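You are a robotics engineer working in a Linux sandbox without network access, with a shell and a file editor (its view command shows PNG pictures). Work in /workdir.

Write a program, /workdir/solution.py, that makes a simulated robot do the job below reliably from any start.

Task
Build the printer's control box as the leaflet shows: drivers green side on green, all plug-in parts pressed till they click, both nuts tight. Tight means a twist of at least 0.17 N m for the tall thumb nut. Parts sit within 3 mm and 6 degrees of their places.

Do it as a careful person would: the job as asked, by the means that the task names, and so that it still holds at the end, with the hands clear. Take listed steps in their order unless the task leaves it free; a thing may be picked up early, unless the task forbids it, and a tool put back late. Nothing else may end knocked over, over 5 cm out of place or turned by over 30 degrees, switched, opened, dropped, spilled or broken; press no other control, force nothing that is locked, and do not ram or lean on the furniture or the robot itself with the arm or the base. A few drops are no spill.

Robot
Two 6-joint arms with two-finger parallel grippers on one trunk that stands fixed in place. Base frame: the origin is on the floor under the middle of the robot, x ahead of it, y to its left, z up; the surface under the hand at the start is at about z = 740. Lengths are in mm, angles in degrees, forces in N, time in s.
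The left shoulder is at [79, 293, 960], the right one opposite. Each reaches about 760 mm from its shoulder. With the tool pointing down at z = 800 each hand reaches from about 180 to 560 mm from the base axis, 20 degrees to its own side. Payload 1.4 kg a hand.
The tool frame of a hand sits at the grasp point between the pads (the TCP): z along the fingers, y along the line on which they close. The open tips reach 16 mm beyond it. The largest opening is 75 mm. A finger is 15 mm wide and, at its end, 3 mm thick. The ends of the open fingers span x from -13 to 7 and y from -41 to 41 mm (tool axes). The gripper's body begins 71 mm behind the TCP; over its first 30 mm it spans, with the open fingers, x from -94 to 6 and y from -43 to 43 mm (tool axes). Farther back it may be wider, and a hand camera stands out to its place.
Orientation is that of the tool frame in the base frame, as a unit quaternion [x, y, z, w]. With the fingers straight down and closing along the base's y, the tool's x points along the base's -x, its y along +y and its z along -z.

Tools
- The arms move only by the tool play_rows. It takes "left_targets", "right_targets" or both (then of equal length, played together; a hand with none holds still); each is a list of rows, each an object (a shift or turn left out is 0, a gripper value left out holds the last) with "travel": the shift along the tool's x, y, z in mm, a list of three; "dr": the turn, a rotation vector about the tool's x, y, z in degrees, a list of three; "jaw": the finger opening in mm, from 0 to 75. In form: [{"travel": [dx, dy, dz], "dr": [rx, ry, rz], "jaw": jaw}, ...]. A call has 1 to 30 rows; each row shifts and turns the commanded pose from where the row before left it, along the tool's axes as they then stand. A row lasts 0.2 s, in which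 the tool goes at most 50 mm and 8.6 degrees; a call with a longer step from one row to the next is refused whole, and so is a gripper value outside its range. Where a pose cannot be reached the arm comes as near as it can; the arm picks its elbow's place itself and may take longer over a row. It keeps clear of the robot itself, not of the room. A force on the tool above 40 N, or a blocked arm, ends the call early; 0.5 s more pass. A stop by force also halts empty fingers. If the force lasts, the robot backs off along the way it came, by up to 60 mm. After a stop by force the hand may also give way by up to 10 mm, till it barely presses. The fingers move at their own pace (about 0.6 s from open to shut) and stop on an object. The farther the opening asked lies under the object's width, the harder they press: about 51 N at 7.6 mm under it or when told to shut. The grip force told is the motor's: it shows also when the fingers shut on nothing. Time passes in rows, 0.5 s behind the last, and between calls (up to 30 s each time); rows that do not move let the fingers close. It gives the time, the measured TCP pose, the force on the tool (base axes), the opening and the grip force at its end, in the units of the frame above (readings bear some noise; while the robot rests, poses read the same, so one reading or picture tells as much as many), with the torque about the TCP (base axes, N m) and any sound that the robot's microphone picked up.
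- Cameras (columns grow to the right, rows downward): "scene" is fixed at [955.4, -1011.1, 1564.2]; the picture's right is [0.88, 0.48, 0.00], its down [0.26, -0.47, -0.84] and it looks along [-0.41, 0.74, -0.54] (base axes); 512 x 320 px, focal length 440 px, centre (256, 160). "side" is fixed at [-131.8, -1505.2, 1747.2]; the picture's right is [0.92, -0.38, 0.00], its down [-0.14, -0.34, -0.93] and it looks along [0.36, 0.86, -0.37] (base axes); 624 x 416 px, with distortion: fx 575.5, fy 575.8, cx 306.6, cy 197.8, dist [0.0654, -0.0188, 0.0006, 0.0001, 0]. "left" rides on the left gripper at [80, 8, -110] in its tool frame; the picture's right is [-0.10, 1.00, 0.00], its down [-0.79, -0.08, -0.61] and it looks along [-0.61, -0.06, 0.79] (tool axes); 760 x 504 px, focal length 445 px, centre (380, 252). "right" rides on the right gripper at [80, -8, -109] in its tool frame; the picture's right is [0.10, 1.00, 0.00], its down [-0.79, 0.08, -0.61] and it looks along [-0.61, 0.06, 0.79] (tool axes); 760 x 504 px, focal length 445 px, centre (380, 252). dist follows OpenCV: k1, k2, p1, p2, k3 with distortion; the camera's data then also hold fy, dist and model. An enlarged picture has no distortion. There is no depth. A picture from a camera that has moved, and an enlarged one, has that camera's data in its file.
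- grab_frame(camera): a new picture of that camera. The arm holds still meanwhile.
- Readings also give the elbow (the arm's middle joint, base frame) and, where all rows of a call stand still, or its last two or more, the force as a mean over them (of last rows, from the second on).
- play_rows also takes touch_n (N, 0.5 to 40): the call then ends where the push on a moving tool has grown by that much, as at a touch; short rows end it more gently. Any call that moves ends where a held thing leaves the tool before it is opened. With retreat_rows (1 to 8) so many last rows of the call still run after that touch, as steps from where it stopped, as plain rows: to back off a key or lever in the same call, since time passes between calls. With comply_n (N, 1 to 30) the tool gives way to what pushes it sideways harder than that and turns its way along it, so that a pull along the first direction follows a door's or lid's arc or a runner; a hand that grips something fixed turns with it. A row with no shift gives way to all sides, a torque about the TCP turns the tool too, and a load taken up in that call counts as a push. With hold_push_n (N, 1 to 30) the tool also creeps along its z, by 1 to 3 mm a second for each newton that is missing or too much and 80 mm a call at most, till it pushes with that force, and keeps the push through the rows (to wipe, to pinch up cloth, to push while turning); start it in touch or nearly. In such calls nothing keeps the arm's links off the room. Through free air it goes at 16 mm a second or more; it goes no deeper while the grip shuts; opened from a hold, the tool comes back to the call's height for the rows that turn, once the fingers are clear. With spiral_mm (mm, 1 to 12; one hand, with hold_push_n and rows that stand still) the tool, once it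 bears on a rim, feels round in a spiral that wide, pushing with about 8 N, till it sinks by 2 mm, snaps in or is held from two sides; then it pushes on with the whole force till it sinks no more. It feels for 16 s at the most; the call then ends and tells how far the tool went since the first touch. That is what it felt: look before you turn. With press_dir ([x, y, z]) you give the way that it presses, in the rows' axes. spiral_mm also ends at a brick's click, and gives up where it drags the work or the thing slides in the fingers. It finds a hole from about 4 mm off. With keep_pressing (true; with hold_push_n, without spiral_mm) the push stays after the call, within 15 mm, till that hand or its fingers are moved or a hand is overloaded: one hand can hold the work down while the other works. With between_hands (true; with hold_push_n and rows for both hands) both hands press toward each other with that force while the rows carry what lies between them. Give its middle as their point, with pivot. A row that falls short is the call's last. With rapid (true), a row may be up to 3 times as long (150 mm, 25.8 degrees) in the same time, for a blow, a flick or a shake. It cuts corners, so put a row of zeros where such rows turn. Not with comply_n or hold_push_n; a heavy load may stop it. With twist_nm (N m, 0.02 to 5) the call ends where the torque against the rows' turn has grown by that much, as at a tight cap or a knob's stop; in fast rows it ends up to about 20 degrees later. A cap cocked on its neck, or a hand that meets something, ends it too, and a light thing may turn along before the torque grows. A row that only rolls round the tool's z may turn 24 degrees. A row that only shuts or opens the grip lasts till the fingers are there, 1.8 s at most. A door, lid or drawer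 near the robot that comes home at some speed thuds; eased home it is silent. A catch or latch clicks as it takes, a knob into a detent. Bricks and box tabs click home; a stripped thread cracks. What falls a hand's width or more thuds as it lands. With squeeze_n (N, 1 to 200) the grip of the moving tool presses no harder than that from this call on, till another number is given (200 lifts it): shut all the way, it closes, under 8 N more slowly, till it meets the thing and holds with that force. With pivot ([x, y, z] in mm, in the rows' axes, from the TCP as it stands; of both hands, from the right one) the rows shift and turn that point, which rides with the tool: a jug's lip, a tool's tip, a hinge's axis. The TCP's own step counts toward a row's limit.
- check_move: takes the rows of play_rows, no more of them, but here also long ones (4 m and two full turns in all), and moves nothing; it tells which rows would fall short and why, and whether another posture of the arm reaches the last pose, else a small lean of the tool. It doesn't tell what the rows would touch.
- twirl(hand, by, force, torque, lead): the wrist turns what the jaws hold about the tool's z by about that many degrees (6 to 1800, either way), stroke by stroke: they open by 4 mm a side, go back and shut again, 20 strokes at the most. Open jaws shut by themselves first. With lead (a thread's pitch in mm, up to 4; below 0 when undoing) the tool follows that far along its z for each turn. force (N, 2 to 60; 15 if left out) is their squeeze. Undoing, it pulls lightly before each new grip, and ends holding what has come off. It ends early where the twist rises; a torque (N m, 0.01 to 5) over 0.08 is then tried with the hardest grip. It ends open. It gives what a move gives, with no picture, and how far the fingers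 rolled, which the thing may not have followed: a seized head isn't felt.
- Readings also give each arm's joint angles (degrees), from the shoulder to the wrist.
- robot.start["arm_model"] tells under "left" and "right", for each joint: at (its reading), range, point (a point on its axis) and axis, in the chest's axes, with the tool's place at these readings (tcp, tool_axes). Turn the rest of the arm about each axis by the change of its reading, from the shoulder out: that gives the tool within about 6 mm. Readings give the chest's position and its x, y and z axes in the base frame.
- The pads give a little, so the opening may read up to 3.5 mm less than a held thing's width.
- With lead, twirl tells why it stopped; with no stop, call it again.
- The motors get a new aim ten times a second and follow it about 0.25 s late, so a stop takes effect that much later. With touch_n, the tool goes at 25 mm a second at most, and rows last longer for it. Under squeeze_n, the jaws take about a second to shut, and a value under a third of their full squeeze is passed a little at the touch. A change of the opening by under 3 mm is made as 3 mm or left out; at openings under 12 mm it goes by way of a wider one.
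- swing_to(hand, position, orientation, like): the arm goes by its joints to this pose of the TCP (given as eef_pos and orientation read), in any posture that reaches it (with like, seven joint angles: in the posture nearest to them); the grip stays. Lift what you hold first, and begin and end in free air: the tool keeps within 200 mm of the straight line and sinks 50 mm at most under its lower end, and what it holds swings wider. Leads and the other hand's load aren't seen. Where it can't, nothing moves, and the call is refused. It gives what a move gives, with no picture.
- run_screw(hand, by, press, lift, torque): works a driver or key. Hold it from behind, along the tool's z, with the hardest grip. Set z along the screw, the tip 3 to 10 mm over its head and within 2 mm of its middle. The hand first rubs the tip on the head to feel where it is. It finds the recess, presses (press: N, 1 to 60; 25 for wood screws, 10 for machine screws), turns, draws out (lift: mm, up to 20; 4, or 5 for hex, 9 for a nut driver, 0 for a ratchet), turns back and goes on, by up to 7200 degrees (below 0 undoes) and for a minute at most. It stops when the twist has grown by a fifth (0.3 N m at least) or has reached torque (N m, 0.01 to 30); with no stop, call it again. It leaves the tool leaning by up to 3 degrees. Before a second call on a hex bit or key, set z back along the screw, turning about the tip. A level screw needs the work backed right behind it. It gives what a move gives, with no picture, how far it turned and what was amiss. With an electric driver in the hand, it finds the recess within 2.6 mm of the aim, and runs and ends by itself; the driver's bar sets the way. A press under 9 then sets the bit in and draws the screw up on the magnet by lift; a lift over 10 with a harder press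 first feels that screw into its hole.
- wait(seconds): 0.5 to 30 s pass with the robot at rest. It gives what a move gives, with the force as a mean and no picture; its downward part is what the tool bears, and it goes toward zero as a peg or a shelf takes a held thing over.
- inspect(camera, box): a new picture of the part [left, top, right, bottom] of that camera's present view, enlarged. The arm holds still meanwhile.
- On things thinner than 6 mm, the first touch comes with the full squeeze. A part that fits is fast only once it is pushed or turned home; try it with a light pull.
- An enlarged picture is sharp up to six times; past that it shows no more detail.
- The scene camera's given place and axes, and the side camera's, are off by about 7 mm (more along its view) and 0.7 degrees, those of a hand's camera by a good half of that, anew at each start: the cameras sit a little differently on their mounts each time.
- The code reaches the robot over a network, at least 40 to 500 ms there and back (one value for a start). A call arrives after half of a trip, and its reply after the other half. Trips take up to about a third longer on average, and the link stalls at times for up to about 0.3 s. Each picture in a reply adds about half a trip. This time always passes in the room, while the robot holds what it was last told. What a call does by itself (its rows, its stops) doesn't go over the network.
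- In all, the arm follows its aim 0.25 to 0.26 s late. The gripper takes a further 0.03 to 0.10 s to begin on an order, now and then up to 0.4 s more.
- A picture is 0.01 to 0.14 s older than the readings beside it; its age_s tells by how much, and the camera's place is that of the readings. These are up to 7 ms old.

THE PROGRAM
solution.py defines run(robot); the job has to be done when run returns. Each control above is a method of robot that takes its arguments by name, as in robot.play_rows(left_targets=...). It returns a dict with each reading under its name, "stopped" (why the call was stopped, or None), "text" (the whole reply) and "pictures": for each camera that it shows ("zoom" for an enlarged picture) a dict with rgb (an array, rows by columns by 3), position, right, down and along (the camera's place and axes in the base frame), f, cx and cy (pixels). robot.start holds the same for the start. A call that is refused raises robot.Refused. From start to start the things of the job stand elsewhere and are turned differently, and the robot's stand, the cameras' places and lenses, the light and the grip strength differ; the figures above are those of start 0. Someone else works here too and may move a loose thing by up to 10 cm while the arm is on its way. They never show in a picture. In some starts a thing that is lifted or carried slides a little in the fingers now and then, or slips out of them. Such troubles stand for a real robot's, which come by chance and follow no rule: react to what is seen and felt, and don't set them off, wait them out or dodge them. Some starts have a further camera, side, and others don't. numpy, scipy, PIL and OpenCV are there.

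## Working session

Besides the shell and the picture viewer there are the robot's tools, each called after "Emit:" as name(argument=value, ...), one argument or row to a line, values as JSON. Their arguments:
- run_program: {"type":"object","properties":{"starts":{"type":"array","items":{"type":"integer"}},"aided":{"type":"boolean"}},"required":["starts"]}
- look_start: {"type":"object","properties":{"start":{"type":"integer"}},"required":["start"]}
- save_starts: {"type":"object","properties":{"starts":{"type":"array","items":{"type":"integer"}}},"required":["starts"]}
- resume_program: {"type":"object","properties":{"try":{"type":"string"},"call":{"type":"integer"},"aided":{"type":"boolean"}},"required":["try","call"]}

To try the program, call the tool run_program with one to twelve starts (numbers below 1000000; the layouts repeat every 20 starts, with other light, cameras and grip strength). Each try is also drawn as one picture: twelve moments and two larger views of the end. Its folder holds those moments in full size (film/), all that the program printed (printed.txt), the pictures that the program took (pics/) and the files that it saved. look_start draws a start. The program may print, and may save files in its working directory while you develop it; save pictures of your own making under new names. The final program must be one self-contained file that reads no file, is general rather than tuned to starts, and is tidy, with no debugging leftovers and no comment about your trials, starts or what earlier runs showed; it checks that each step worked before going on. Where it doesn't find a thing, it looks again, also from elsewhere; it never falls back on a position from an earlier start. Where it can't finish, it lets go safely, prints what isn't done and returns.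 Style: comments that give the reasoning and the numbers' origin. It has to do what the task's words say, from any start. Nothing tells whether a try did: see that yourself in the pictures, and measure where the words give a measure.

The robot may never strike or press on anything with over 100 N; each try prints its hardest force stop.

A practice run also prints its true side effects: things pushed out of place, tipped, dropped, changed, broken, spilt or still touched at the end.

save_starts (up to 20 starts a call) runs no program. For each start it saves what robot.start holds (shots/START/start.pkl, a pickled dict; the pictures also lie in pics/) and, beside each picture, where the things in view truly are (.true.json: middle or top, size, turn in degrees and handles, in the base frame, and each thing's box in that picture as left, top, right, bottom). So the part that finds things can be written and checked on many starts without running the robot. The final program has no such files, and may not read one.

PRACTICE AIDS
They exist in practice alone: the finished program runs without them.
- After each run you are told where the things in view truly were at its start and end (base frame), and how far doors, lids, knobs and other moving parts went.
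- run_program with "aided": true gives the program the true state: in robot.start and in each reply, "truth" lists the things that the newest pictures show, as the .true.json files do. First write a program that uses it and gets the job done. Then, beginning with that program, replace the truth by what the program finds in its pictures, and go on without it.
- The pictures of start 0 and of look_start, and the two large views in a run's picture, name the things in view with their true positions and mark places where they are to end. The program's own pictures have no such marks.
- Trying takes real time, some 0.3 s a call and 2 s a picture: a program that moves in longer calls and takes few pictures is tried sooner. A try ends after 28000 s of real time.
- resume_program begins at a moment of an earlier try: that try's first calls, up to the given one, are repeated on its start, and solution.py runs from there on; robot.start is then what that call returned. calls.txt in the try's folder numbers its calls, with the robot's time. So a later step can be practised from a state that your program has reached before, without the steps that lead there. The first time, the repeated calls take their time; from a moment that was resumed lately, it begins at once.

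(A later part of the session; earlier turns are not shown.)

```bash
cd /workdir && cat src/60_hand.py src/70_search.py
```

```text
# ---------------------------------------------------------------------------
# A hand: its motions and its camera
# ---------------------------------------------------------------------------

class Trouble(Exception):
    """A step has gone wrong; it may be tried again."""


class Part:
    """A thing that has been found, with its pose in the base frame and the grasps that failed on it."""

    def __init__(self, kind, T):
        self.kind, self.T = kind, T
        self.failed, self.lost, self.votes = [], False, 0

    def vote(self, found, view, blockers):
        """Which way round a part is shows only in a few colours, so all its pictures get a say."""
        if self.kind.handed:
            self.votes += found.agreement - overlay(self.kind.shape, found.T @ flip(Z), view, blockers)[1]
            if self.votes < 0:
                self.votes, found.T = -self.votes, found.T @ flip(Z)

    @property
    def middle(self):
        return carry(self.T, self.kind.shape.middle)

    @property
    def corners(self):
        return carry(self.T, self.kind.bulk.corners)


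class Bench:
    """The robot's latest readings, and what is known of the table."""

    def __init__(self, robot):
        self.robot, self.readings = robot, dict(robot.start)
        self.parts, self.built, self.heard = [], [], ''
        self.random = np.random.default_rng(0)
        self.hands = [Hand(self, 'left', 1), Hand(self, 'right', -1)]
        self.hands[0].other, self.hands[1].other = self.hands[1], self.hands[0]
        # Corners of the ground that is known to be free of tall things: at first that before the robot.
        self.ground = np.array([[100, -600], [100, 600], [480, 0]], float)

    def call(self, control, **arguments):
        try:
            reply = getattr(self.robot, control)(**arguments)
        except self.robot.Refused as refusal:
            raise Trouble(f'{control} was refused: {refusal}')
        self.readings.update(reply)
        self.heard += ''.join(line for line in reply['text'].splitlines() if line.startswith('heard'))
        return reply

    def add(self, part):
        self.parts.append(part)
        self.ground = np.vstack([self.ground, part.corners[:, :2]])

    def move(self, part, T):
        """Note a part's new pose; what has been built moves as one."""
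        change = T @ inv(part.T)
        for other in self.built if part in self.built else [part]:
            other.T = change @ other.T

    def overstep(self, points):
        """How far points pass into the leaflet, which stands behind all parts and leans back by 20 degrees."""
        return (points[..., 0] - 0.36 * (points[..., 2] - TABLE)).max(-1) - self.ground[:, 0].max() - 20


# The tool's attitudes from which the camera is tried: any heading, and leaning up to 40 degrees.
ATTITUDES = np.array([turn(yaw * Z) @ turn(pitch * Y) @ turn(lean * X) @ DOWN for yaw in range(0, 360, 20)
                      for pitch in (-40, -20, 0, 20, 40) for lean in (-20, 0, 20)])


def stack(turns, places):
    poses = np.tile(np.eye(4), (len(turns), 1, 1))
    poses[:, :3, :3], poses[:, :3, 3] = turns, places
    return poses


def carry_each(poses, points):
    return points @ poses[:, :3, :3].transpose(0, 2, 1) + poses[:, None, :3, 3]


class Hand:
    # The lowest point of hand and load travels this far above the table: over the parts and the bin's rim.
    TRAVEL = 95

    def __init__(self, bench, name, side):
        self.bench, self.name, self.arm = bench, name, Arm(side)
        self.load = self.hold = self.other = None
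        self.rest = pose(DOWN, [250, 440 * side, 970])
        picture = bench.readings['pictures'][name]
        axes = Rotation.from_matrix(np.c_[picture['right'], picture['down'], picture['along']]).as_matrix()
        self.mount = inv(self.reading) @ pose(axes, picture['position'])
        self.white, self.f, self.size = white_of(picture['rgb']), picture['f'], np.array(picture['rgb'].shape[1::-1])

    def read(self, what):
        return self.bench.readings[f'{self.name}_{what}']

    @property
    def reading(self):
        return pose(Rotation.from_quat(self.read('orientation')).as_matrix(), self.read('eef_pos'))

    @property
    def q(self):
        """The joints, from the pose: that is told more finely than they are."""
        return self.arm.inverse(self.reading)

    @property
    def T(self):
        return self.arm.true_pose(self.q)

    @property
    def opening(self):
        return self.read('grip_width')

    @property
    def touching(self):
        """At rest in free air the force reads under 4 N."""
        return norm(self.read('contact_force')) > 6.5

    @property
    def extent(self):
        """The corners of the hand and its load, in the tool's frame."""
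        corners = gripper(round(self.opening)).corners
        return np.vstack([corners, carry(inv(self.hold.T), self.load.kind.bulk.corners)]) if self.load else corners

    # --- Motion

    def act(self, control, **arguments):
        """One call to the robot, after which the load must still be between the fingers."""
        before = self.opening
        reply = self.bench.call(control, **arguments)
        if self.load:
            self.bench.move(self.load, self.T @ inv(self.hold.T))
            if self.opening < before - 1.5:
                raise Trouble(f'the {self.load.kind.name} slipped in the {self.name} hand')
        return reply

    def play(self, rows, **options):
        return self.act('play_rows', **{f'{self.name}_targets': rows}, **options)

    def follow(self, path, pace=35, **options):
        """Move through true poses, at most pace mm a row. A still row at the end lets the soft arm come to rest."""
        rows, here = [], self.reading
        for T in path:
            there = self.arm.forward(self.arm.nearest(T))
            distance, degrees = gap(here, there)
            n = int(max(distance / pace, degrees / 8)) + 1
            poses = [blend(here, there, i / n) for i in range(n + 1)]
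            steps = [inv(a) @ b for a, b in zip(poses, poses[1:])]
            rows += [{'travel': step[:3, 3].tolist(), 'dr': turn_of(step).tolist()} for step in steps]
            here = there
        rows.append({})
        for first in range(0, len(rows), 30):
            stopped = self.play(rows[first:first + 30], **options)['stopped']
            if stopped and 'touch_n' in options:
                return True
            if stopped:
                raise Trouble(f'the {self.name} hand was stopped: {stopped}')
        return False

    def settle(self, T, within=0.6, tries=4, pace=20):
        """Go straight to T. The soft joints leave the tool some millimetres off, so ask again for the rest."""
        for again in range(tries):
            distance, degrees = gap(self.T, T)
            if distance < within and degrees < 1.2 * within or again and self.touching:
                break
            self.follow([T], pace)

    def kept_out(self, T, extent):
        """T, raised to the travelling height and drawn back from the leaflet as far as needed."""
        T = shift(max(0, TABLE + self.TRAVEL - carry(T, extent)[:, 2].min()) * Z) @ T
        return shift(-max(0, self.bench.overstep(carry(T, extent))) * X) @ T

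    def travel(self, T):
        """Go anywhere: up, across and down. The TCP goes straight while the wrist turns joint by joint,
        which never runs into a joint's end. If the other hand is in the way, go round."""
        here, extent = self.T, self.extent
        own, other = gripper(round(self.opening)), gripper(round(self.other.opening))
        best = None
        for via in ([], [T @ shift(-90 * Z)], [self.rest, T @ shift(-90 * Z)]):
            ends, path = [self.kept_out(P, extent) for P in (here, *via, T)], []
            for A, B in zip(ends, ends[1:]):
                a, b = self.arm.nearest(A), self.arm.nearest(B)
                for share in np.linspace(0, 1, int(max(np.abs(b - a).max() / 7, gap(A, B)[0] / 33)) + 2):
                    P = pose(self.arm.true_pose(a + share * (b - a)), blend(A, B, share)[:3, 3])
                    path.append(self.kept_out(P, extent))
            points = carry_each(inv(self.other.T) @ np.array(path), np.vstack([own.skin, extent]))
            clear = other.clearance(points.reshape(-1, 3)).min()
            if best is None or clear > best[0] + 5:
                best = clear, path
            if clear > 25:
                break
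        self.follow(best[1] + [T])

    def withdraw(self):
        if gap(self.T, self.rest)[0] > 30:
            self.travel(self.rest)

    def set_jaws(self, opening):
        """Changes under 3 mm aren't made as asked, so they are left out."""
        if abs(opening - self.opening) >= 3 or opening == 0:
            self.play([{'jaw': float(min(opening, 75))}])

    # --- Camera

    @property
    def eye(self):
        return self.T @ self.mount

    def photo(self):
        return View(self.bench.call('grab_frame', camera=self.name)['pictures'][self.name], self.white)

    def zoom(self, points, margin):
        """An enlarged picture of these points (base frame), with a margin in mm."""
        points = carry(inv(self.eye), points)
        size, f = self.size, self.f
        pixels = points[:, :2] / np.maximum(points[:, 2:], 20) * f + size / 2
        low, high = (np.clip(a, 0, size) for a in (pixels.min(0), pixels.max(0)))
        half = size / 2 * np.clip(((high - low + 2 * margin * f / points[:, 2].mean()) / size).max(), 1 / 6, 1)
        middle = np.clip((low + high) / 2, half, size - half)
        reply = self.bench.call('inspect', camera=self.name, box=np.r_[middle - half, middle + half].tolist())
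        return View(reply['pictures']['zoom'], self.white)

    def blockers(self, part=None):
        """What may hide a part from this camera, as (shape, pose in the camera's frame)."""
        back = inv(self.eye)
        found = [(fingers(round(self.opening)), inv(self.mount))]
        if part and part is self.other.load:
            found.append((fingers(round(self.other.opening)), back @ part.T @ self.other.hold.T))
        return found + [(other.kind.shape, back @ other.T) for other in self.bench.parts if part and other is not part
                        and norm(other.middle - part.middle) < other.kind.shape.radius + part.kind.shape.radius + 40]

    def measure(self, part, reach, doubt, views=None):
        """Correct a part's pose from a picture; reach (mm) and doubt (mm, degrees) say how far off it may be.

        Tells whether the part shows there.
        """
        views, blockers = views or [self.zoom(part.corners, reach + 2)], self.blockers(part)
        if part in self.bench.built:
            doubt = doubt[0], (1, 1, doubt[1])
        found = track(part.kind.shape, inv(self.eye) @ part.T, views, blockers, reach, doubt)
        return self.note(part, found, views[0], blockers)

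    def note(self, part, found, view, blockers):
        if not part.kind.accepts(found):
            return False
        part.vote(found, view, blockers)
        self.bench.move(part, self.eye @ found.T)
        if part is self.load:
            self.hold = Grasp(inv(self.mount @ found.T), self.hold.width, self.hold.depth)
        return True

    def viewpoints(self, target, distance, height=TRAVEL):
        """The safe poses in which the camera looks steeply at target, 15 degrees above its axis, over the fingers."""
        ray = self.mount[:3, :3] @ unit([0, -0.27, 1])
        turns = ATTITUDES[ATTITUDES[:, 2] @ ray < -0.68]
        poses = stack(turns, target - turns @ (self.mount[:3, 3] + distance * ray))
        points = carry_each(poses, self.extent)
        return poses[(self.arm.room(poses) > 6) & (points[..., 2].min(1) > TABLE + height) & (self.bench.overstep(points) < 0)]


# ---------------------------------------------------------------------------
# Finding the parts, and calibrating the arms on the way
# ---------------------------------------------------------------------------

# The part of the table that the hands can serve, as cells 30 mm apart.
CELLS = np.array(list(itertools.product(range(130, 700, 30), range(-500, 660, 30), [TABLE + 10])), float)


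def spots(hand, view, kind):
    """Where patches of the kind's colours and size lie (base frame), apart from the parts that are known."""
    scores = colour_scores(view.levels[0])
    # Red is taken widely, since the glossy fuse mirrors the green card; so it takes in the terminal's orange.
    mask = np.uint8(scores[..., kind.colours].sum(-1) - scores[..., ORANGE] * (kind is FUSE) > 0.5)
    for part in hand.bench.parts:
        for colour, corners in part.kind.shape.solids:
            points = carry(inv(hand.eye) @ part.T, corners)
            if colour in kind.colours and points[:, 2].min() > 20 and not part.lost:
                hull = cv2.convexHull(np.int32(view.pixel(points)))
                cv2.polylines(cv2.fillConvexPoly(mask, hull, 0), [hull], True, 0, 7 if part.kind is kind else 13)
    count, labels = cv2.connectedComponents(cv2.dilate(mask, np.ones((5, 5), np.uint8)))
    found = []
    for label in range(1, count):
        pixels = np.argwhere((labels == label) & (mask > 0))[:, ::-1]
        ray = hand.eye[:3, :3] @ view.ray(pixels.mean(0))
        depth = (TABLE + 6 + min(kind.shape.radius / 3, 20) - hand.eye[2, 3]) / min(ray[2], -0.1)
        place, area = hand.eye[:3, 3] + depth * ray, len(pixels) * (depth / view.f) ** 2
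        if (kind.area[0] < area < kind.area[1] and view.holds(pixels.mean(0), 15)
                and norm((CELLS - place)[:, :2], axis=1).min() < 40):
            found.append((area, place))
    return [place for _, place in sorted(found, key=lambda item: -item[0])]


def recognise(kind, view, place, up, blockers):
    """Fit a kind of part in any attitude near place (camera frame); a large part that lies is right side up."""
    allowed = None if kind.small or up is None else lambda turns: turns[:, :, 2] @ up > 0.9
    starts = [T for _, T in kind.templates.guesses(view, place, allowed, 4 if allowed else 8)]
    found = best_fit(kind.shape, starts, [view], blockers)
    found = best_fit(kind.shape, [found.T] + [found.T @ mimic for mimic in kind.mimics], [view], blockers)
    return retilt(kind.shape, found, [view], blockers) if kind.small else found


def identify(hand, kind, place, slack=0):
    """Enlarge a spot. Returns the new part that lies there and its score, or None and 0.

    Its size in the picture tells its distance, so prints and things on the floor come out at a wrong height.
    """
    size = kind.shape.radius * (1.7 if kind is CASE else 1.3)
    view = hand.zoom(place + np.vstack([np.eye(3), -np.eye(3)]) * size, 0.2 * size)
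    back, part = inv(hand.eye), Part(kind, shift(place))
    if kind is CASE:
        found = recognise_case(view, back, hand.blockers())
    else:
        found = recognise(kind, view, carry(back, place), back[:3, 2], hand.blockers())
    for base in (base for base in hand.bench.built if base.kind is kind and base.lost):
        # What has been plugged in hides some of it.
        riders = [(other.kind.shape, found.T @ inv(base.T) @ other.T) for other in hand.bench.built if other.kind.small]
        found = track(kind.shape, found.T, [view], hand.blockers() + riders, 8, (4, 3))
    if not hand.note(part, found, view, hand.blockers()):
        return None, 0
    whole = view.holds(view.pixel(carry(found.T, kind.shape.corners))).mean() > (0.5 if kind is CASE else 0.9)
    known = any(other.kind is kind and not other.lost
                and norm(other.middle - part.middle) < (20 if gap(other.T, part.T)[1] < 12 and other in hand.bench.built else 10)
                for other in hand.bench.parts)
    lying = -20 - slack < part.corners[:, 2].min() - TABLE < 45 + slack
    return (part, found.score) if found.quality > 0.3 and whole and lying and not known else (None, 0)


def recognise_case(view, back, blockers):
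    """The case lies flat, so its yellow bar tells its pose but for the side on which the body lies."""
    mask = np.uint8(colour_scores(view.levels[0])[..., GOLD] > 0.5)
    count, labels, sizes, _ = cv2.connectedComponentsWithStats(mask)
    starts, eye = [], inv(back)
    for label in 1 + np.argsort(-sizes[1:, cv2.CC_STAT_AREA])[:2]:
        rays = view.ray(np.argwhere(labels == label)[:, ::-1]) @ back[:3, :3]
        bar = eye[:3, 3] + rays * ((TABLE + 10 - eye[2, 3]) / rays[:, 2:])
        along = np.linalg.svd(bar - bar.mean(0), full_matrices=False)[2][0]
        starts += [back @ pose(turn((heading(along) + yaw) * Z), bar.mean(0)) @ shift([0, 52.5, -10])
                   for yaw in (-2, 2, 178, 182)]
    rough = best_fit(CASE.shape, starts, [view], blockers, ((6, 6, 2), (0.3, 0.3, 4)))
    return track(CASE.shape, rough.T, [view], blockers, 8, (4, (0.5, 0.5, 2))) if starts else rough


def coverage(hand, poses, points=CELLS):
    """For each tool pose, which points its camera shows well: near, steeply, and not behind the open fingers."""
    eyes = poses @ hand.mount
    x, y, z = carry_each(inv(eyes), points).transpose(2, 0, 1)
    rays = points - eyes[:, None, :3, 3]
    distance = norm(rays, axis=2)
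    free = (y < -0.15 * z) | (np.abs(x) < 0.2 * z) & (y < 0.3 * z) | (np.abs(x) > 0.5 * z + y) & (y < 0.1 * z)
    return free & (np.abs(x) < 0.78 * z) & (y > -0.52 * z) & (distance < 520) & (rays[..., 2] < -0.62 * distance)


def survey(bench, wanted, near=None, views=14, slack=0):
    """Look over the table until the wanted numbers of parts are known, each time from the place that
    shows most of what has been seen least. With near, the cells around that point count most."""
    def missing():
        return [kind for kind, n in wanted.items() if sum(part.kind is kind and not part.lost for part in bench.parts) < n]

    worth, dismissed, doubtful = np.ones(len(CELLS)), [], []
    if near is not None:
        worth = 0.02 + np.exp(-0.5 * (norm((CELLS - near)[:, :2], axis=1) / 120) ** 2)
    for _ in range(views):
        if not missing():
            break
        options = []
        for hand in (hand for hand in bench.hands if not hand.load):
            poses = np.vstack([hand.viewpoints(target, 370, 130)[i % 3::3] for i, target in enumerate(CELLS[::11])
                               if target[1] * hand.arm.side > -120])
            gains = coverage(hand, poses) @ worth * (1 - np.abs(hand.arm.joints(poses) - hand.q).max(1) / 900)
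            # A little chance in the choice, so that a second search doesn't repeat the first.
            gains *= bench.random.uniform(0.9, 1, len(gains))
            options.append((gains.max(), poses[gains.argmax()], hand))
        _, T, hand = max(options, key=lambda option: option[0])
        hand.other.withdraw()
        hand.travel(T)
        hand.set_jaws(75)
        worth[coverage(hand, hand.T[None])[0]] *= 0.1
        view = hand.photo()
        for kind in missing():
            # Parts that touch make one spot, so the spots are told anew after each find.
            tried = []
            while kind in missing():
                places = [place for place in spots(hand, view, kind) if all(norm(place - other) > 5 for other in tried)
                          and sum(k is kind and norm(place - other) < 25 for k, other in dismissed) < 2]
                if not places:
                    break
                place = places[0]
                tried.append(place)
                if coverage(hand, hand.T[None], place[None]).all():
                    part, score = identify(hand, kind, place, slack)
                    # A weak find counts only when a second view has it at the same place.
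                    if part and (score > 1.1 or any(other.kind is kind and norm(other.middle - part.middle) < 12
                                                    and gap(eye, hand.eye)[0] > 40 for other, eye in doubtful)):
                        bench.add(part)
                        continue
                    if part:
                        doubtful.append((part, hand.eye))
                    else:
                        dismissed.append((kind, place))
                # Ill seen from here: worth a look from elsewhere.
                worth[norm(CELLS - place, axis=1).argmin()] += 0.05 * worth.sum() * (kind in missing())
    return missing()


def sight(hand, card, views=6):
    """Look at the card from postures as unlike as can be. The open fingers, which show in each
    picture, tell how the camera sits on the hand. Returns the sightings, for calibrate()."""
    hand.other.withdraw()
    hand.set_jaws(75)
    poses = np.vstack([hand.viewpoints(card.middle, distance, 120) for distance in (270, 330, 390)])
    joints, chosen = hand.arm.joints(poses), [hand.arm.room(poses).argmax()]
    while len(chosen) < views:
        chosen.append(norm((joints[:, None] - joints[chosen]) / [1, 1, 1, 1, 1, 2], axis=2).min(1).argmax())
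    seen, mounts = [], []
    for i in sorted(chosen, key=lambda i: abs(joints[i, 5] - 118 * np.sign(hand.q[5]))):
        hand.travel(poses[i])
        view = hand.photo()
        tool = fit(fingers(75), inv(hand.mount), [view], 8, doubt=(4, 0.4))
        mounts.append(hand.mount @ tool.T)
        for place in sorted(spots(hand, view, CARD), key=lambda place: norm(place - card.middle))[:1]:
            part, _ = identify(hand, CARD, place, slack=40)
            if part:
                seen.append((hand.q, inv(hand.eye) @ part.T))
    middle = [np.median([turn_of(T) for T in mounts], axis=0), np.median([T[:3, 3] for T in mounts], axis=0)]
    hand.mount = inv(pose(turn(middle[0]), middle[1])) @ hand.mount
    return [(hand.arm, q, hand.mount @ T) for q, T in seen]


def calibrate_on_card(bench):
    """Both hands look at the card, the part with the most edges. Should it be moved meanwhile, begin again."""
    for _ in range(3):
        if survey(bench, {CARD: 1}, near=np.array([450, 0, TABLE]), slack=40):
            break
        card = bench.parts.pop()
        sightings = [sight(hand, card) for hand in bench.hands]
        if min(map(len, sightings)) >= 4:
            good = np.split(calibrate(sum(sightings, [])) < 5, [len(sightings[0])])
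            if min(map(sum, good)) >= 4:
                return
    raise Trouble('the card could not be seen well enough to calibrate the arms')
```

```bash
cd /workdir && cat src/80_plan.py src/85_skills.py
```

```text
# ---------------------------------------------------------------------------
# Planning: which hand takes a part how, and how it is turned by passing it from hand to hand.
# Costs are on one scale, on which a handover counts 10; what can't be done costs infinity.
# ---------------------------------------------------------------------------

# The fingers come up to a part this far from it on each side, and look first from this far back.
PLAY, STANDOFF = 4, 45


def over(values, limit):
    return np.maximum(values - limit, 0)


def reach_cost(hand, *stacks):
    """The cost of being in each of several poses: near a joint's end the soft arm falls short."""
    room = np.min([hand.arm.room(poses) for poses in stacks], axis=0)
    return np.where(room > 2, 0.04 * over(14, room) ** 2, np.inf)


def tilt_of(poses):
    return np.degrees(np.arccos(np.clip(-poses[..., 2, 2], -1, 1)))


def crowding(bench, part, T, width):
    """The cost of the hand's nearness, at pose T, to the other parts, the leaflet and unknown ground."""
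    hand = gripper(round(width), PLAY)
    skin, least = carry(T, hand.skin), 10
    for other in bench.parts:
        if other is not part and norm(other.middle - T[:3, 3]) < other.kind.shape.radius + 110:
            bulk, back = other.kind.bulk, inv(other.T)
            least = min(least, (bulk.clearance(carry(back, skin)) - hand.slack).min(),
                        hand.clearance(carry(inv(T) @ other.T, bulk.points)).min())
    if bench.overstep(skin) > 10:
        return np.inf
    sides = ConvexHull(bench.ground).equations
    beyond = (skin[skin[:, 2] < TABLE + Hand.TRAVEL, :2] @ sides[:, :2].T + sides[:, 2]).max(initial=0)
    return over(3.5, least) ** 2 + 0.2 * over(beyond, 15) + 0.3 * over(bench.overstep(skin), -10)


def pick_options(hand, part):
    """For each grasp of a lying part, its cost and the tool's pose in the part's frame.

    The hand may lean sideways a little, since the part lines up with the pads as they shut,
    and may stay higher to keep the fingertips above whatever the part lies on.
    """
    grasps, floor = part.kind.grasps, part.corners[:, 2].min()
    costs, chosen = np.full(len(grasps), np.inf), [None] * len(grasps)
    for skew in (0, -8, 8, -16, 16):
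        poses = part.T @ np.array([grasp.T for grasp in grasps]) @ shift(12 * Z) @ spin(skew * X) @ shift(-12 * Z)
        lift = np.array([over(floor + 0.7, carry(T, gripper(round(grasp.width), PLAY).corners)[:, 2].min())
                         for T, grasp in zip(poses, grasps)])
        poses[:, 2, 3] += lift
        rough = (reach_cost(hand, poses, poses @ shift(-STANDOFF * Z)) + (tilt_of(poses) / 22) ** 2
                 + (skew / 6) ** 2 + 0.6 * lift ** 2 + [grasp.cost for grasp in grasps])
        for i, grasp in enumerate(grasps):
            if rough[i] < costs[i] and lift[i] < grasp.depth + 1 and tilt_of(poses[i]) < 55:
                cost = (rough[i] + crowding(hand.bench, part, poses[i], grasp.width)
                        + 18 * sum(map(grasp.likeness, part.failed)))
                if cost < costs[i]:
                    costs[i], chosen[i] = cost, inv(part.T) @ poses[i]
    return costs, chosen


def finish_options(hand, part, grasps, seat, check=True):
    """For each grasp, the cost of setting the part on its seat with it, and the best of the part's twins."""
    kind, costs = part.kind, []
    for twin in kind.twins:
        poses = seat @ twin @ np.array([grasp.T for grasp in grasps])
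        stacks = [poses, shift(30 * Z) @ poses]
        if kind is NUT:
            stacks += [poses @ spin(degrees * Z) for degrees in (-45, 45)]
        cost = reach_cost(hand, *stacks) + (tilt_of(poses) / kind.lean) ** 2 * 9 + [grasp.cost for grasp in grasps]
        cost[tilt_of(poses) > kind.lean] = np.inf
        for i in np.flatnonzero(np.isfinite(cost) & check):
            near = crowding(hand.bench, part, poses[i], grasps[i].width)
            cost[i] += near if near < 9 else np.inf
        costs.append(cost)
    return np.min(costs, axis=0), [kind.twins[i] for i in np.argmin(costs, axis=0)]


def pass_costs(gives, takes, spare=0.8):
    """The cost of passing a part from each of some grasps to each of others: the hands must not touch."""
    def nearest(these, those):
        hands = [gripper(round(grasp.width), PLAY) for grasp in those]
        skin = np.vstack([carry(grasp.T, hand.skin) for grasp, hand in zip(those, hands)])
        slack, first = np.concatenate([hand.slack for hand in hands]), np.cumsum([0] + [len(h.skin) for h in hands[:-1]])
        return np.array([np.minimum.reduceat(gripper(round(g.width), PLAY).clearance(carry(inv(g.T), skin)) - slack, first)
                         for g in these])

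    least = nearest(gives, takes)
    least = np.minimum(least, (least if gives is takes else nearest(takes, gives)).T)
    # The wrists can't bend far enough for the hands to face each other squarely.
    a, b = (np.array([grasp.T[:3, 2] for grasp in grasps]) for grasps in (gives, takes))
    apart = np.degrees(np.arccos(np.clip(a @ b.T, -1, 1)))
    cost = 10 + 1.5 * over(4, least) ** 2 + 0.4 * over(apart, 150) + [grasp.cost for grasp in takes]
    return np.where((least > spare) & (apart < 167), cost, np.inf)


@functools.lru_cache(None)
def pass_table(kind):
    return pass_costs(kind.grasps, kind.grasps)


def meeting_poses(giver):
    """Poses in which a hand can hold a part out to the other, midway between them and well over the table."""
    places = np.random.default_rng(0).uniform([340, -90, 870], [450, 90, 1010], (12000, 3))
    poses = stack(Rotation.random(len(places), random_state=0).as_matrix(), places)
    poses = poses[poses[:, 1, 2] * giver.arm.side < 0.2]
    return poses[np.isfinite(meeting_cost(giver, poses))]


def meeting_cost(hand, poses):
    cost = reach_cost(hand, poses, poses @ shift(-STANDOFF * Z)) + 4 * over(poses[:, 1, 2] * hand.arm.side, -0.3)
    fine = np.flatnonzero(np.isfinite(cost))
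    points = carry_each(poses[fine], gripper(30).corners)
    cost[fine[(points[..., 2].min(1) < TABLE + Hand.TRAVEL) | (hand.bench.overstep(points) > 0)]] = np.inf
    return cost


def meeting(giver, poses, relative):
    """The best of the giver's poses for a taker that stands so relative to it: low, lest a part falls far,
    and away from the table's near edge."""
    cost = (meeting_cost(giver, poses) + meeting_cost(giver.other, poses @ relative)
            + (poses[:, 2, 3] - 870) / 70 + (450 - poses[:, 0, 3]) / 70)
    return cost.min(), poses[cost.argmin()]


def costs_to_go(bench, part, seat):
    """For each hand and grasp, the cost from there to the seat, by three handovers at most."""
    finish = {hand: finish_options(hand, part, part.kind.grasps, seat)[0] for hand in bench.hands}
    costs = finish
    for _ in range(3 * part.kind.small):
        costs = {hand: np.minimum(finish[hand], (pass_table(part.kind) + costs[hand.other]).min(1)) for hand in bench.hands}
    return costs


def case_options(bench, case, loads):
    """Where the case may be pulled to, as (cost of the move, cost of the work there, hand, grasp, pose).

    It only goes toward the robot, along the lane in which it stands, and may be turned. loads are
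    the large parts that are still to be put on, with their seats. The plug-in parts need no
    reckoning: where a hand can turn both nuts, it reaches the sockets between them.
    """
    picks = {(hand, part): pick_options(hand, part)[0] for hand in bench.hands for part in [case] + [p for p, _ in loads]}
    nut = Part(NUT, None)

    def work(T):
        cost = sum(weight * min((picks[hand, part] + finish_options(hand, part, part.kind.grasps, T @ seat, False)[0]).min()
                                for hand in bench.hands).clip(0, 60) for weight, (part, seat) in zip((2, 1), loads))
        axial = [grasp for grasp in NUT.grasps if tilt_of(grasp.T) < 1][:1]
        return cost + sum(min(finish_options(hand, nut, axial, T @ HOOD_SEAT @ seat, False)[0][0]
                              for hand in bench.hands).clip(0, 30) for seat in NUT_SEATS)

    def shoving(way):
        points = np.vstack([part.corners for part in bench.parts if part not in bench.built])
        least = min(CASE.bulk.clearance(carry(inv(T), points * [1, 1, 0] + (TABLE + 7) * Z)).min() for T in way)
        return min(0.7 * over(22, least), 20)

    options, (x, y, z) = [(0, work(case.T), None, None, case.T)], case.T[:3, 3]
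    grasps = np.array([grasp.T for grasp in CASE.grasps])
    # At x = 390 it still stands wholly on a table whose edge may be as far out as 310.
    for goal_x, yaw in itertools.product({min(x, 390), min(x, 420), min(x, 450)}, range(-180, 180, 15)):
        goal = pose(turn(yaw * Z) @ case.T[:3, :3], [goal_x, y, z])
        way = [blend(case.T, goal, share) for share in np.linspace(0.1, 1, 10)]
        costs = {hand: picks[hand, case] + reach_cost(hand, *(T @ grasps for T in way)) for hand in bench.hands}
        hand = min(costs, key=lambda hand: costs[hand].min())
        options.append((3 + costs[hand].min() + abs(yaw) / 45 + shoving(way), work(goal), hand, costs[hand].argmin(), goal))
    return options


# ---------------------------------------------------------------------------
# Skills: taking, passing, and setting in
# ---------------------------------------------------------------------------

def close_in(hand, part, grasp):
    """Bring the open fingers round a part in steps. After each the part is measured anew by this
    hand's own camera, so the arm's errors drop out."""
    planned, passed, seen = part.T, part is hand.other.load, 0
    hand.travel(part.T @ grasp.T @ shift(-STANDOFF * Z))
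    # Where a finger has found no room, open less widely.
    hand.set_jaws(grasp.width + 2 * (PLAY if passed or not part.failed else 2.5))
    for back in (STANDOFF, 24, 9):
        hand.settle(part.T @ grasp.T @ shift(-back * Z), 1.5 if back > 20 else 0.8, tries=2)
        shows = hand.measure(part, 4 if seen else 14, (3 if seen else 8, 3 if passed or seen else 8))
        seen += shows
        if back < STANDOFF and not seen or back < 20 and not shows and seen < 2:
            part.lost = not passed
            raise Trouble(f'the {part.kind.name} is not where it was')
        if gap(planned, part.T)[1] > 12:
            raise Trouble(f'the {part.kind.name} is turned otherwise than it seemed')
    hand.settle(part.T @ grasp.T @ shift(-4 * Z), 0.6, tries=3)
    hand.settle(part.T @ grasp.T, 0.8, tries=2)
    if hand.touching and (inv(hand.T) @ part.T @ grasp.T)[2, 3] > grasp.depth - 0.5:
        raise Trouble(f'something is in the way beside the {part.kind.name}')


def grip(hand, part, grasp):
    """Shut the fingers. The pads give by up to 3.5 mm; they centre the part and line it up."""
    hand.set_jaws(0)
    if not max(grasp.width - 4.5, 0.8) < hand.opening < grasp.width + 2:
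        part.lost = part is not hand.other.load
        raise Trouble(f'the {hand.name} hand missed the {part.kind.name}')
    T, axis = inv(part.T) @ hand.T @ shift(12 * Z), np.round(grasp.T[:3, 1])
    middle = carry(grasp.T, 12 * Z)
    T = pose(align(T[:3, 1], axis) @ T[:3, :3], T[:3, 3] + axis * ((middle - T[:3, 3]) @ axis))
    hand.load, hand.hold = part, Grasp(T @ shift(-12 * Z), grasp.width, grasp.depth)


def let_go(hand, opening, back=STANDOFF):
    hand.load = None
    hand.set_jaws(opening)
    hand.follow([hand.T @ shift(-back * Z)], pace=12)


def take(hand, part, grasp):
    """Grip a part that lies or that the other hand holds. If that fails, back off and shun this grasp,
    unless it was planned on a wrong attitude."""
    planned = part.T
    try:
        close_in(hand, part, grasp)
        grip(hand, part, grasp)
    except Trouble:
        if gap(planned, part.T)[1] <= 12:
            part.failed.append(grasp)
        let_go(hand, max(hand.opening, grasp.width + 2 * PLAY))
        raise


def check_load(hand):
    """Measure how the load sits in the fingers. It may have swung far round, or the light may spoil
    the picture; then look for it in any attitude, and turn the hand a little."""
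    part = hand.load
    for _ in range(3):
        view, blockers, back = hand.zoom(part.corners, 12), hand.blockers(part), inv(hand.eye)
        if hand.measure(part, 8, (4, 10), [view]):
            return
        found = recognise(part.kind, view, carry(back, part.middle), None, blockers)
        held = part.kind.bulk.clearance(carry(inv(hand.mount @ found.T), [12 * Z]))[0] < 6
        if held and found.score > 1 and hand.note(part, found, view, blockers):
            return
        hand.travel(hand.T @ spin(25 * np.sign(hand.q[5]) * hand.arm.side * Z))
    raise Trouble(f'the {part.kind.name} does not show in the {hand.name} hand')


def lift(hand):
    hand.follow([shift(25 * Z) @ hand.T], pace=10)
    hand.follow([hand.kept_out(hand.T, hand.extent)])


def pick(hand, part, grasp):
    hand.other.withdraw()
    take(hand, part, grasp)
    lift(hand)
    check_load(hand)


def hand_over(giver, grasp, T):
    """The giver holds its load out at pose T, and the other hand takes it with this grasp."""
    taker, part = giver.other, giver.load
    taker.withdraw()
    giver.travel(T)
    giver.settle(T, 3, tries=1)
    planned = giver.hold
    check_load(giver)
    if gap(planned.T, giver.hold.T)[1] > 10 or not np.isfinite(pass_costs([giver.hold], [grasp], spare=-1)).all():
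        raise Trouble(f'the {part.kind.name} has slid in the {giver.name} hand')
    take(taker, part, grasp)
    let_go(giver, giver.hold.width + 2 * PLAY, STANDOFF + 15)
    giver.withdraw()
    check_load(taker)


def push(hand, force, rows=5):
    """Bear straight down with this force (N); through free air the tool goes about 16 mm a second."""
    stopped = hand.play([{}] * rows, hold_push_n=force, press_dir=(-hand.T[2, :3]).tolist())['stopped']
    if stopped:
        raise Trouble(f'the {hand.name} hand was stopped: {stopped}')


def release(hand):
    """Let the bent arm relax before opening, lest it spring aside and take the part along."""
    push(hand, 2)
    hand.play([{}] * 5, comply_n=1)
    let_go(hand, hand.hold.width + 2 * PLAY)


def misfit(part, base, seat):
    """How far the part's feet are off their places sideways, and how high the highest of them is."""
    feet = part.kind.feet
    off = carry(inv(base.T @ seat) @ part.T, feet) - feet
    return norm(off[:, :2], axis=1).max(), off[:, 2].max()


def compare(hand, base, seat, reach):
    """Measure the load and what it goes on through the same lens, so that the camera's errors cancel."""
    part, before = hand.load, hand.hold.T
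    near = hand.zoom(np.vstack([part.corners, carry(base.T @ seat, part.kind.bulk.corners)]), 4)
    if not hand.measure(part, 4, (2, 4), [near]):
        check_load(hand)
    if gap(before, hand.hold.T)[1] > 15:
        raise Trouble(f'the {part.kind.name} has turned in the {hand.name} hand')
    views = [hand.zoom(base.corners, reach + 2)] + [near] * part.kind.small
    return hand.measure(base, reach, (reach / 2, 2), views)


def hover(hand, base, seat, height):
    """The tool's pose with the load's feet this high over their holes."""
    return base.T @ seat @ shift((hand.load.kind.entry + height) * Z) @ hand.hold.T


def aim(hand, base, seat):
    """Bring the feet close over the seat. The joints have some backlash that the readings don't show,
    so the last word is the camera's."""
    def aimed(within):
        sideways, high = misfit(hand.load, base, seat)
        L('aim', height, '%.1f' % sideways, off(hand, base, seat))  #D
        return sideways < within and high < hand.load.kind.entry + 5.5

    height = 7
    hand.follow([hover(hand, base, seat, height)], pace=10)
    for _ in range(4):
        compare(hand, base, seat, 4)
        if aimed(0.8):
            return
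        for _ in range(4):
            height = max(height - 1.3, 3)
            hand.follow([hover(hand, base, seat, height)], pace=10)
            if aimed(0.6):
                break


# If well aimed tries miss, the load is measured a little wrongly; then the aim goes round the seat.
ASIDE = [0 * X] * 2 + [radius * turn(degrees * Z) @ X for radius, first in ((1.1, 0), (1.7, 45), (2.4, 0))
                       for degrees in first + np.array([0, 180, 90, 270])]


def insert(hand, base, seat):
    """Lower the load until its feet are in their holes.

    Each move of the soft arm ends up to a millimetre off, about the play that the feet have, and the
    arm is too soft to slide them sideways. So aim, touch down lightly, and on a miss lift and aim anew.
    """
    part, kind, misses = hand.load, hand.load.kind, 0
    hand.other.withdraw()
    hand.travel(hover(hand, base, seat, 32))
    seen = compare(hand, base, seat, 14)
    hand.follow([hover(hand, base, seat, 16)], pace=10)
    seen += compare(hand, base, seat, 6 if seen else 14)
    # A large part may hide the case; that has been measured just before.
    for _ in ASIDE if seen or not kind.small else []:
        target = seat @ shift(ASIDE[misses])
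        aim(hand, base, target)
        push(hand, 4, rows=5 + int(kind.entry / 2))
        compare(hand, base, seat, 4)
        L('peck', misses, kind.name, '%.1f %.1f' % misfit(part, base, seat), off(hand, base, seat), 'votes %.2f' % part.votes)  #D
        sideways, high = misfit(part, base, seat)
        # From 2.2 mm off, a driver's pins go down outside the socket's walls.
        if high < kind.entry - (0.8 if kind is NUT else 2.7) and sideways < (1.6 if kind is DRIVER else 4):
            return
        misses += misfit(part, base, target)[0] < 1
        hand.follow([shift((kind.entry + 7 - high) * Z) @ hand.T], pace=10)
    base.lost = True
    raise Trouble(f'the {kind.name} does not find its place')


def press_home(hand):
    """Push harder and harder, up to the 30 N that the tool allows, until the part clicks."""
    for force in (12, 19, 25, 30, 30):
        if 'snap' in hand.bench.heard:
            break
        push(hand, force)
    if 'snap' not in hand.bench.heard:
        push(hand, 2)
        raise Trouble(f'the {hand.load.kind.name} does not click')


def sits(hand, part, base, seat):
    """Whether the part, let go, shows on its seat: well within the task's 3 mm and 6 degrees."""
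    hand.measure(base, 8, (4, 2))
    if not hand.measure(part, 8, (4, 4)):
        return False
    distance, degrees = gap(base.T @ seat, part.T)
    L('sits', part.kind.name, '%.1f %.1f' % (distance, degrees), (inv(base.T @ seat) @ part.T)[:3, 3], turn_of(inv(base.T @ seat) @ part.T))  #D
    return distance < 2.6 and degrees < (5 if part.kind.small else 2)
```

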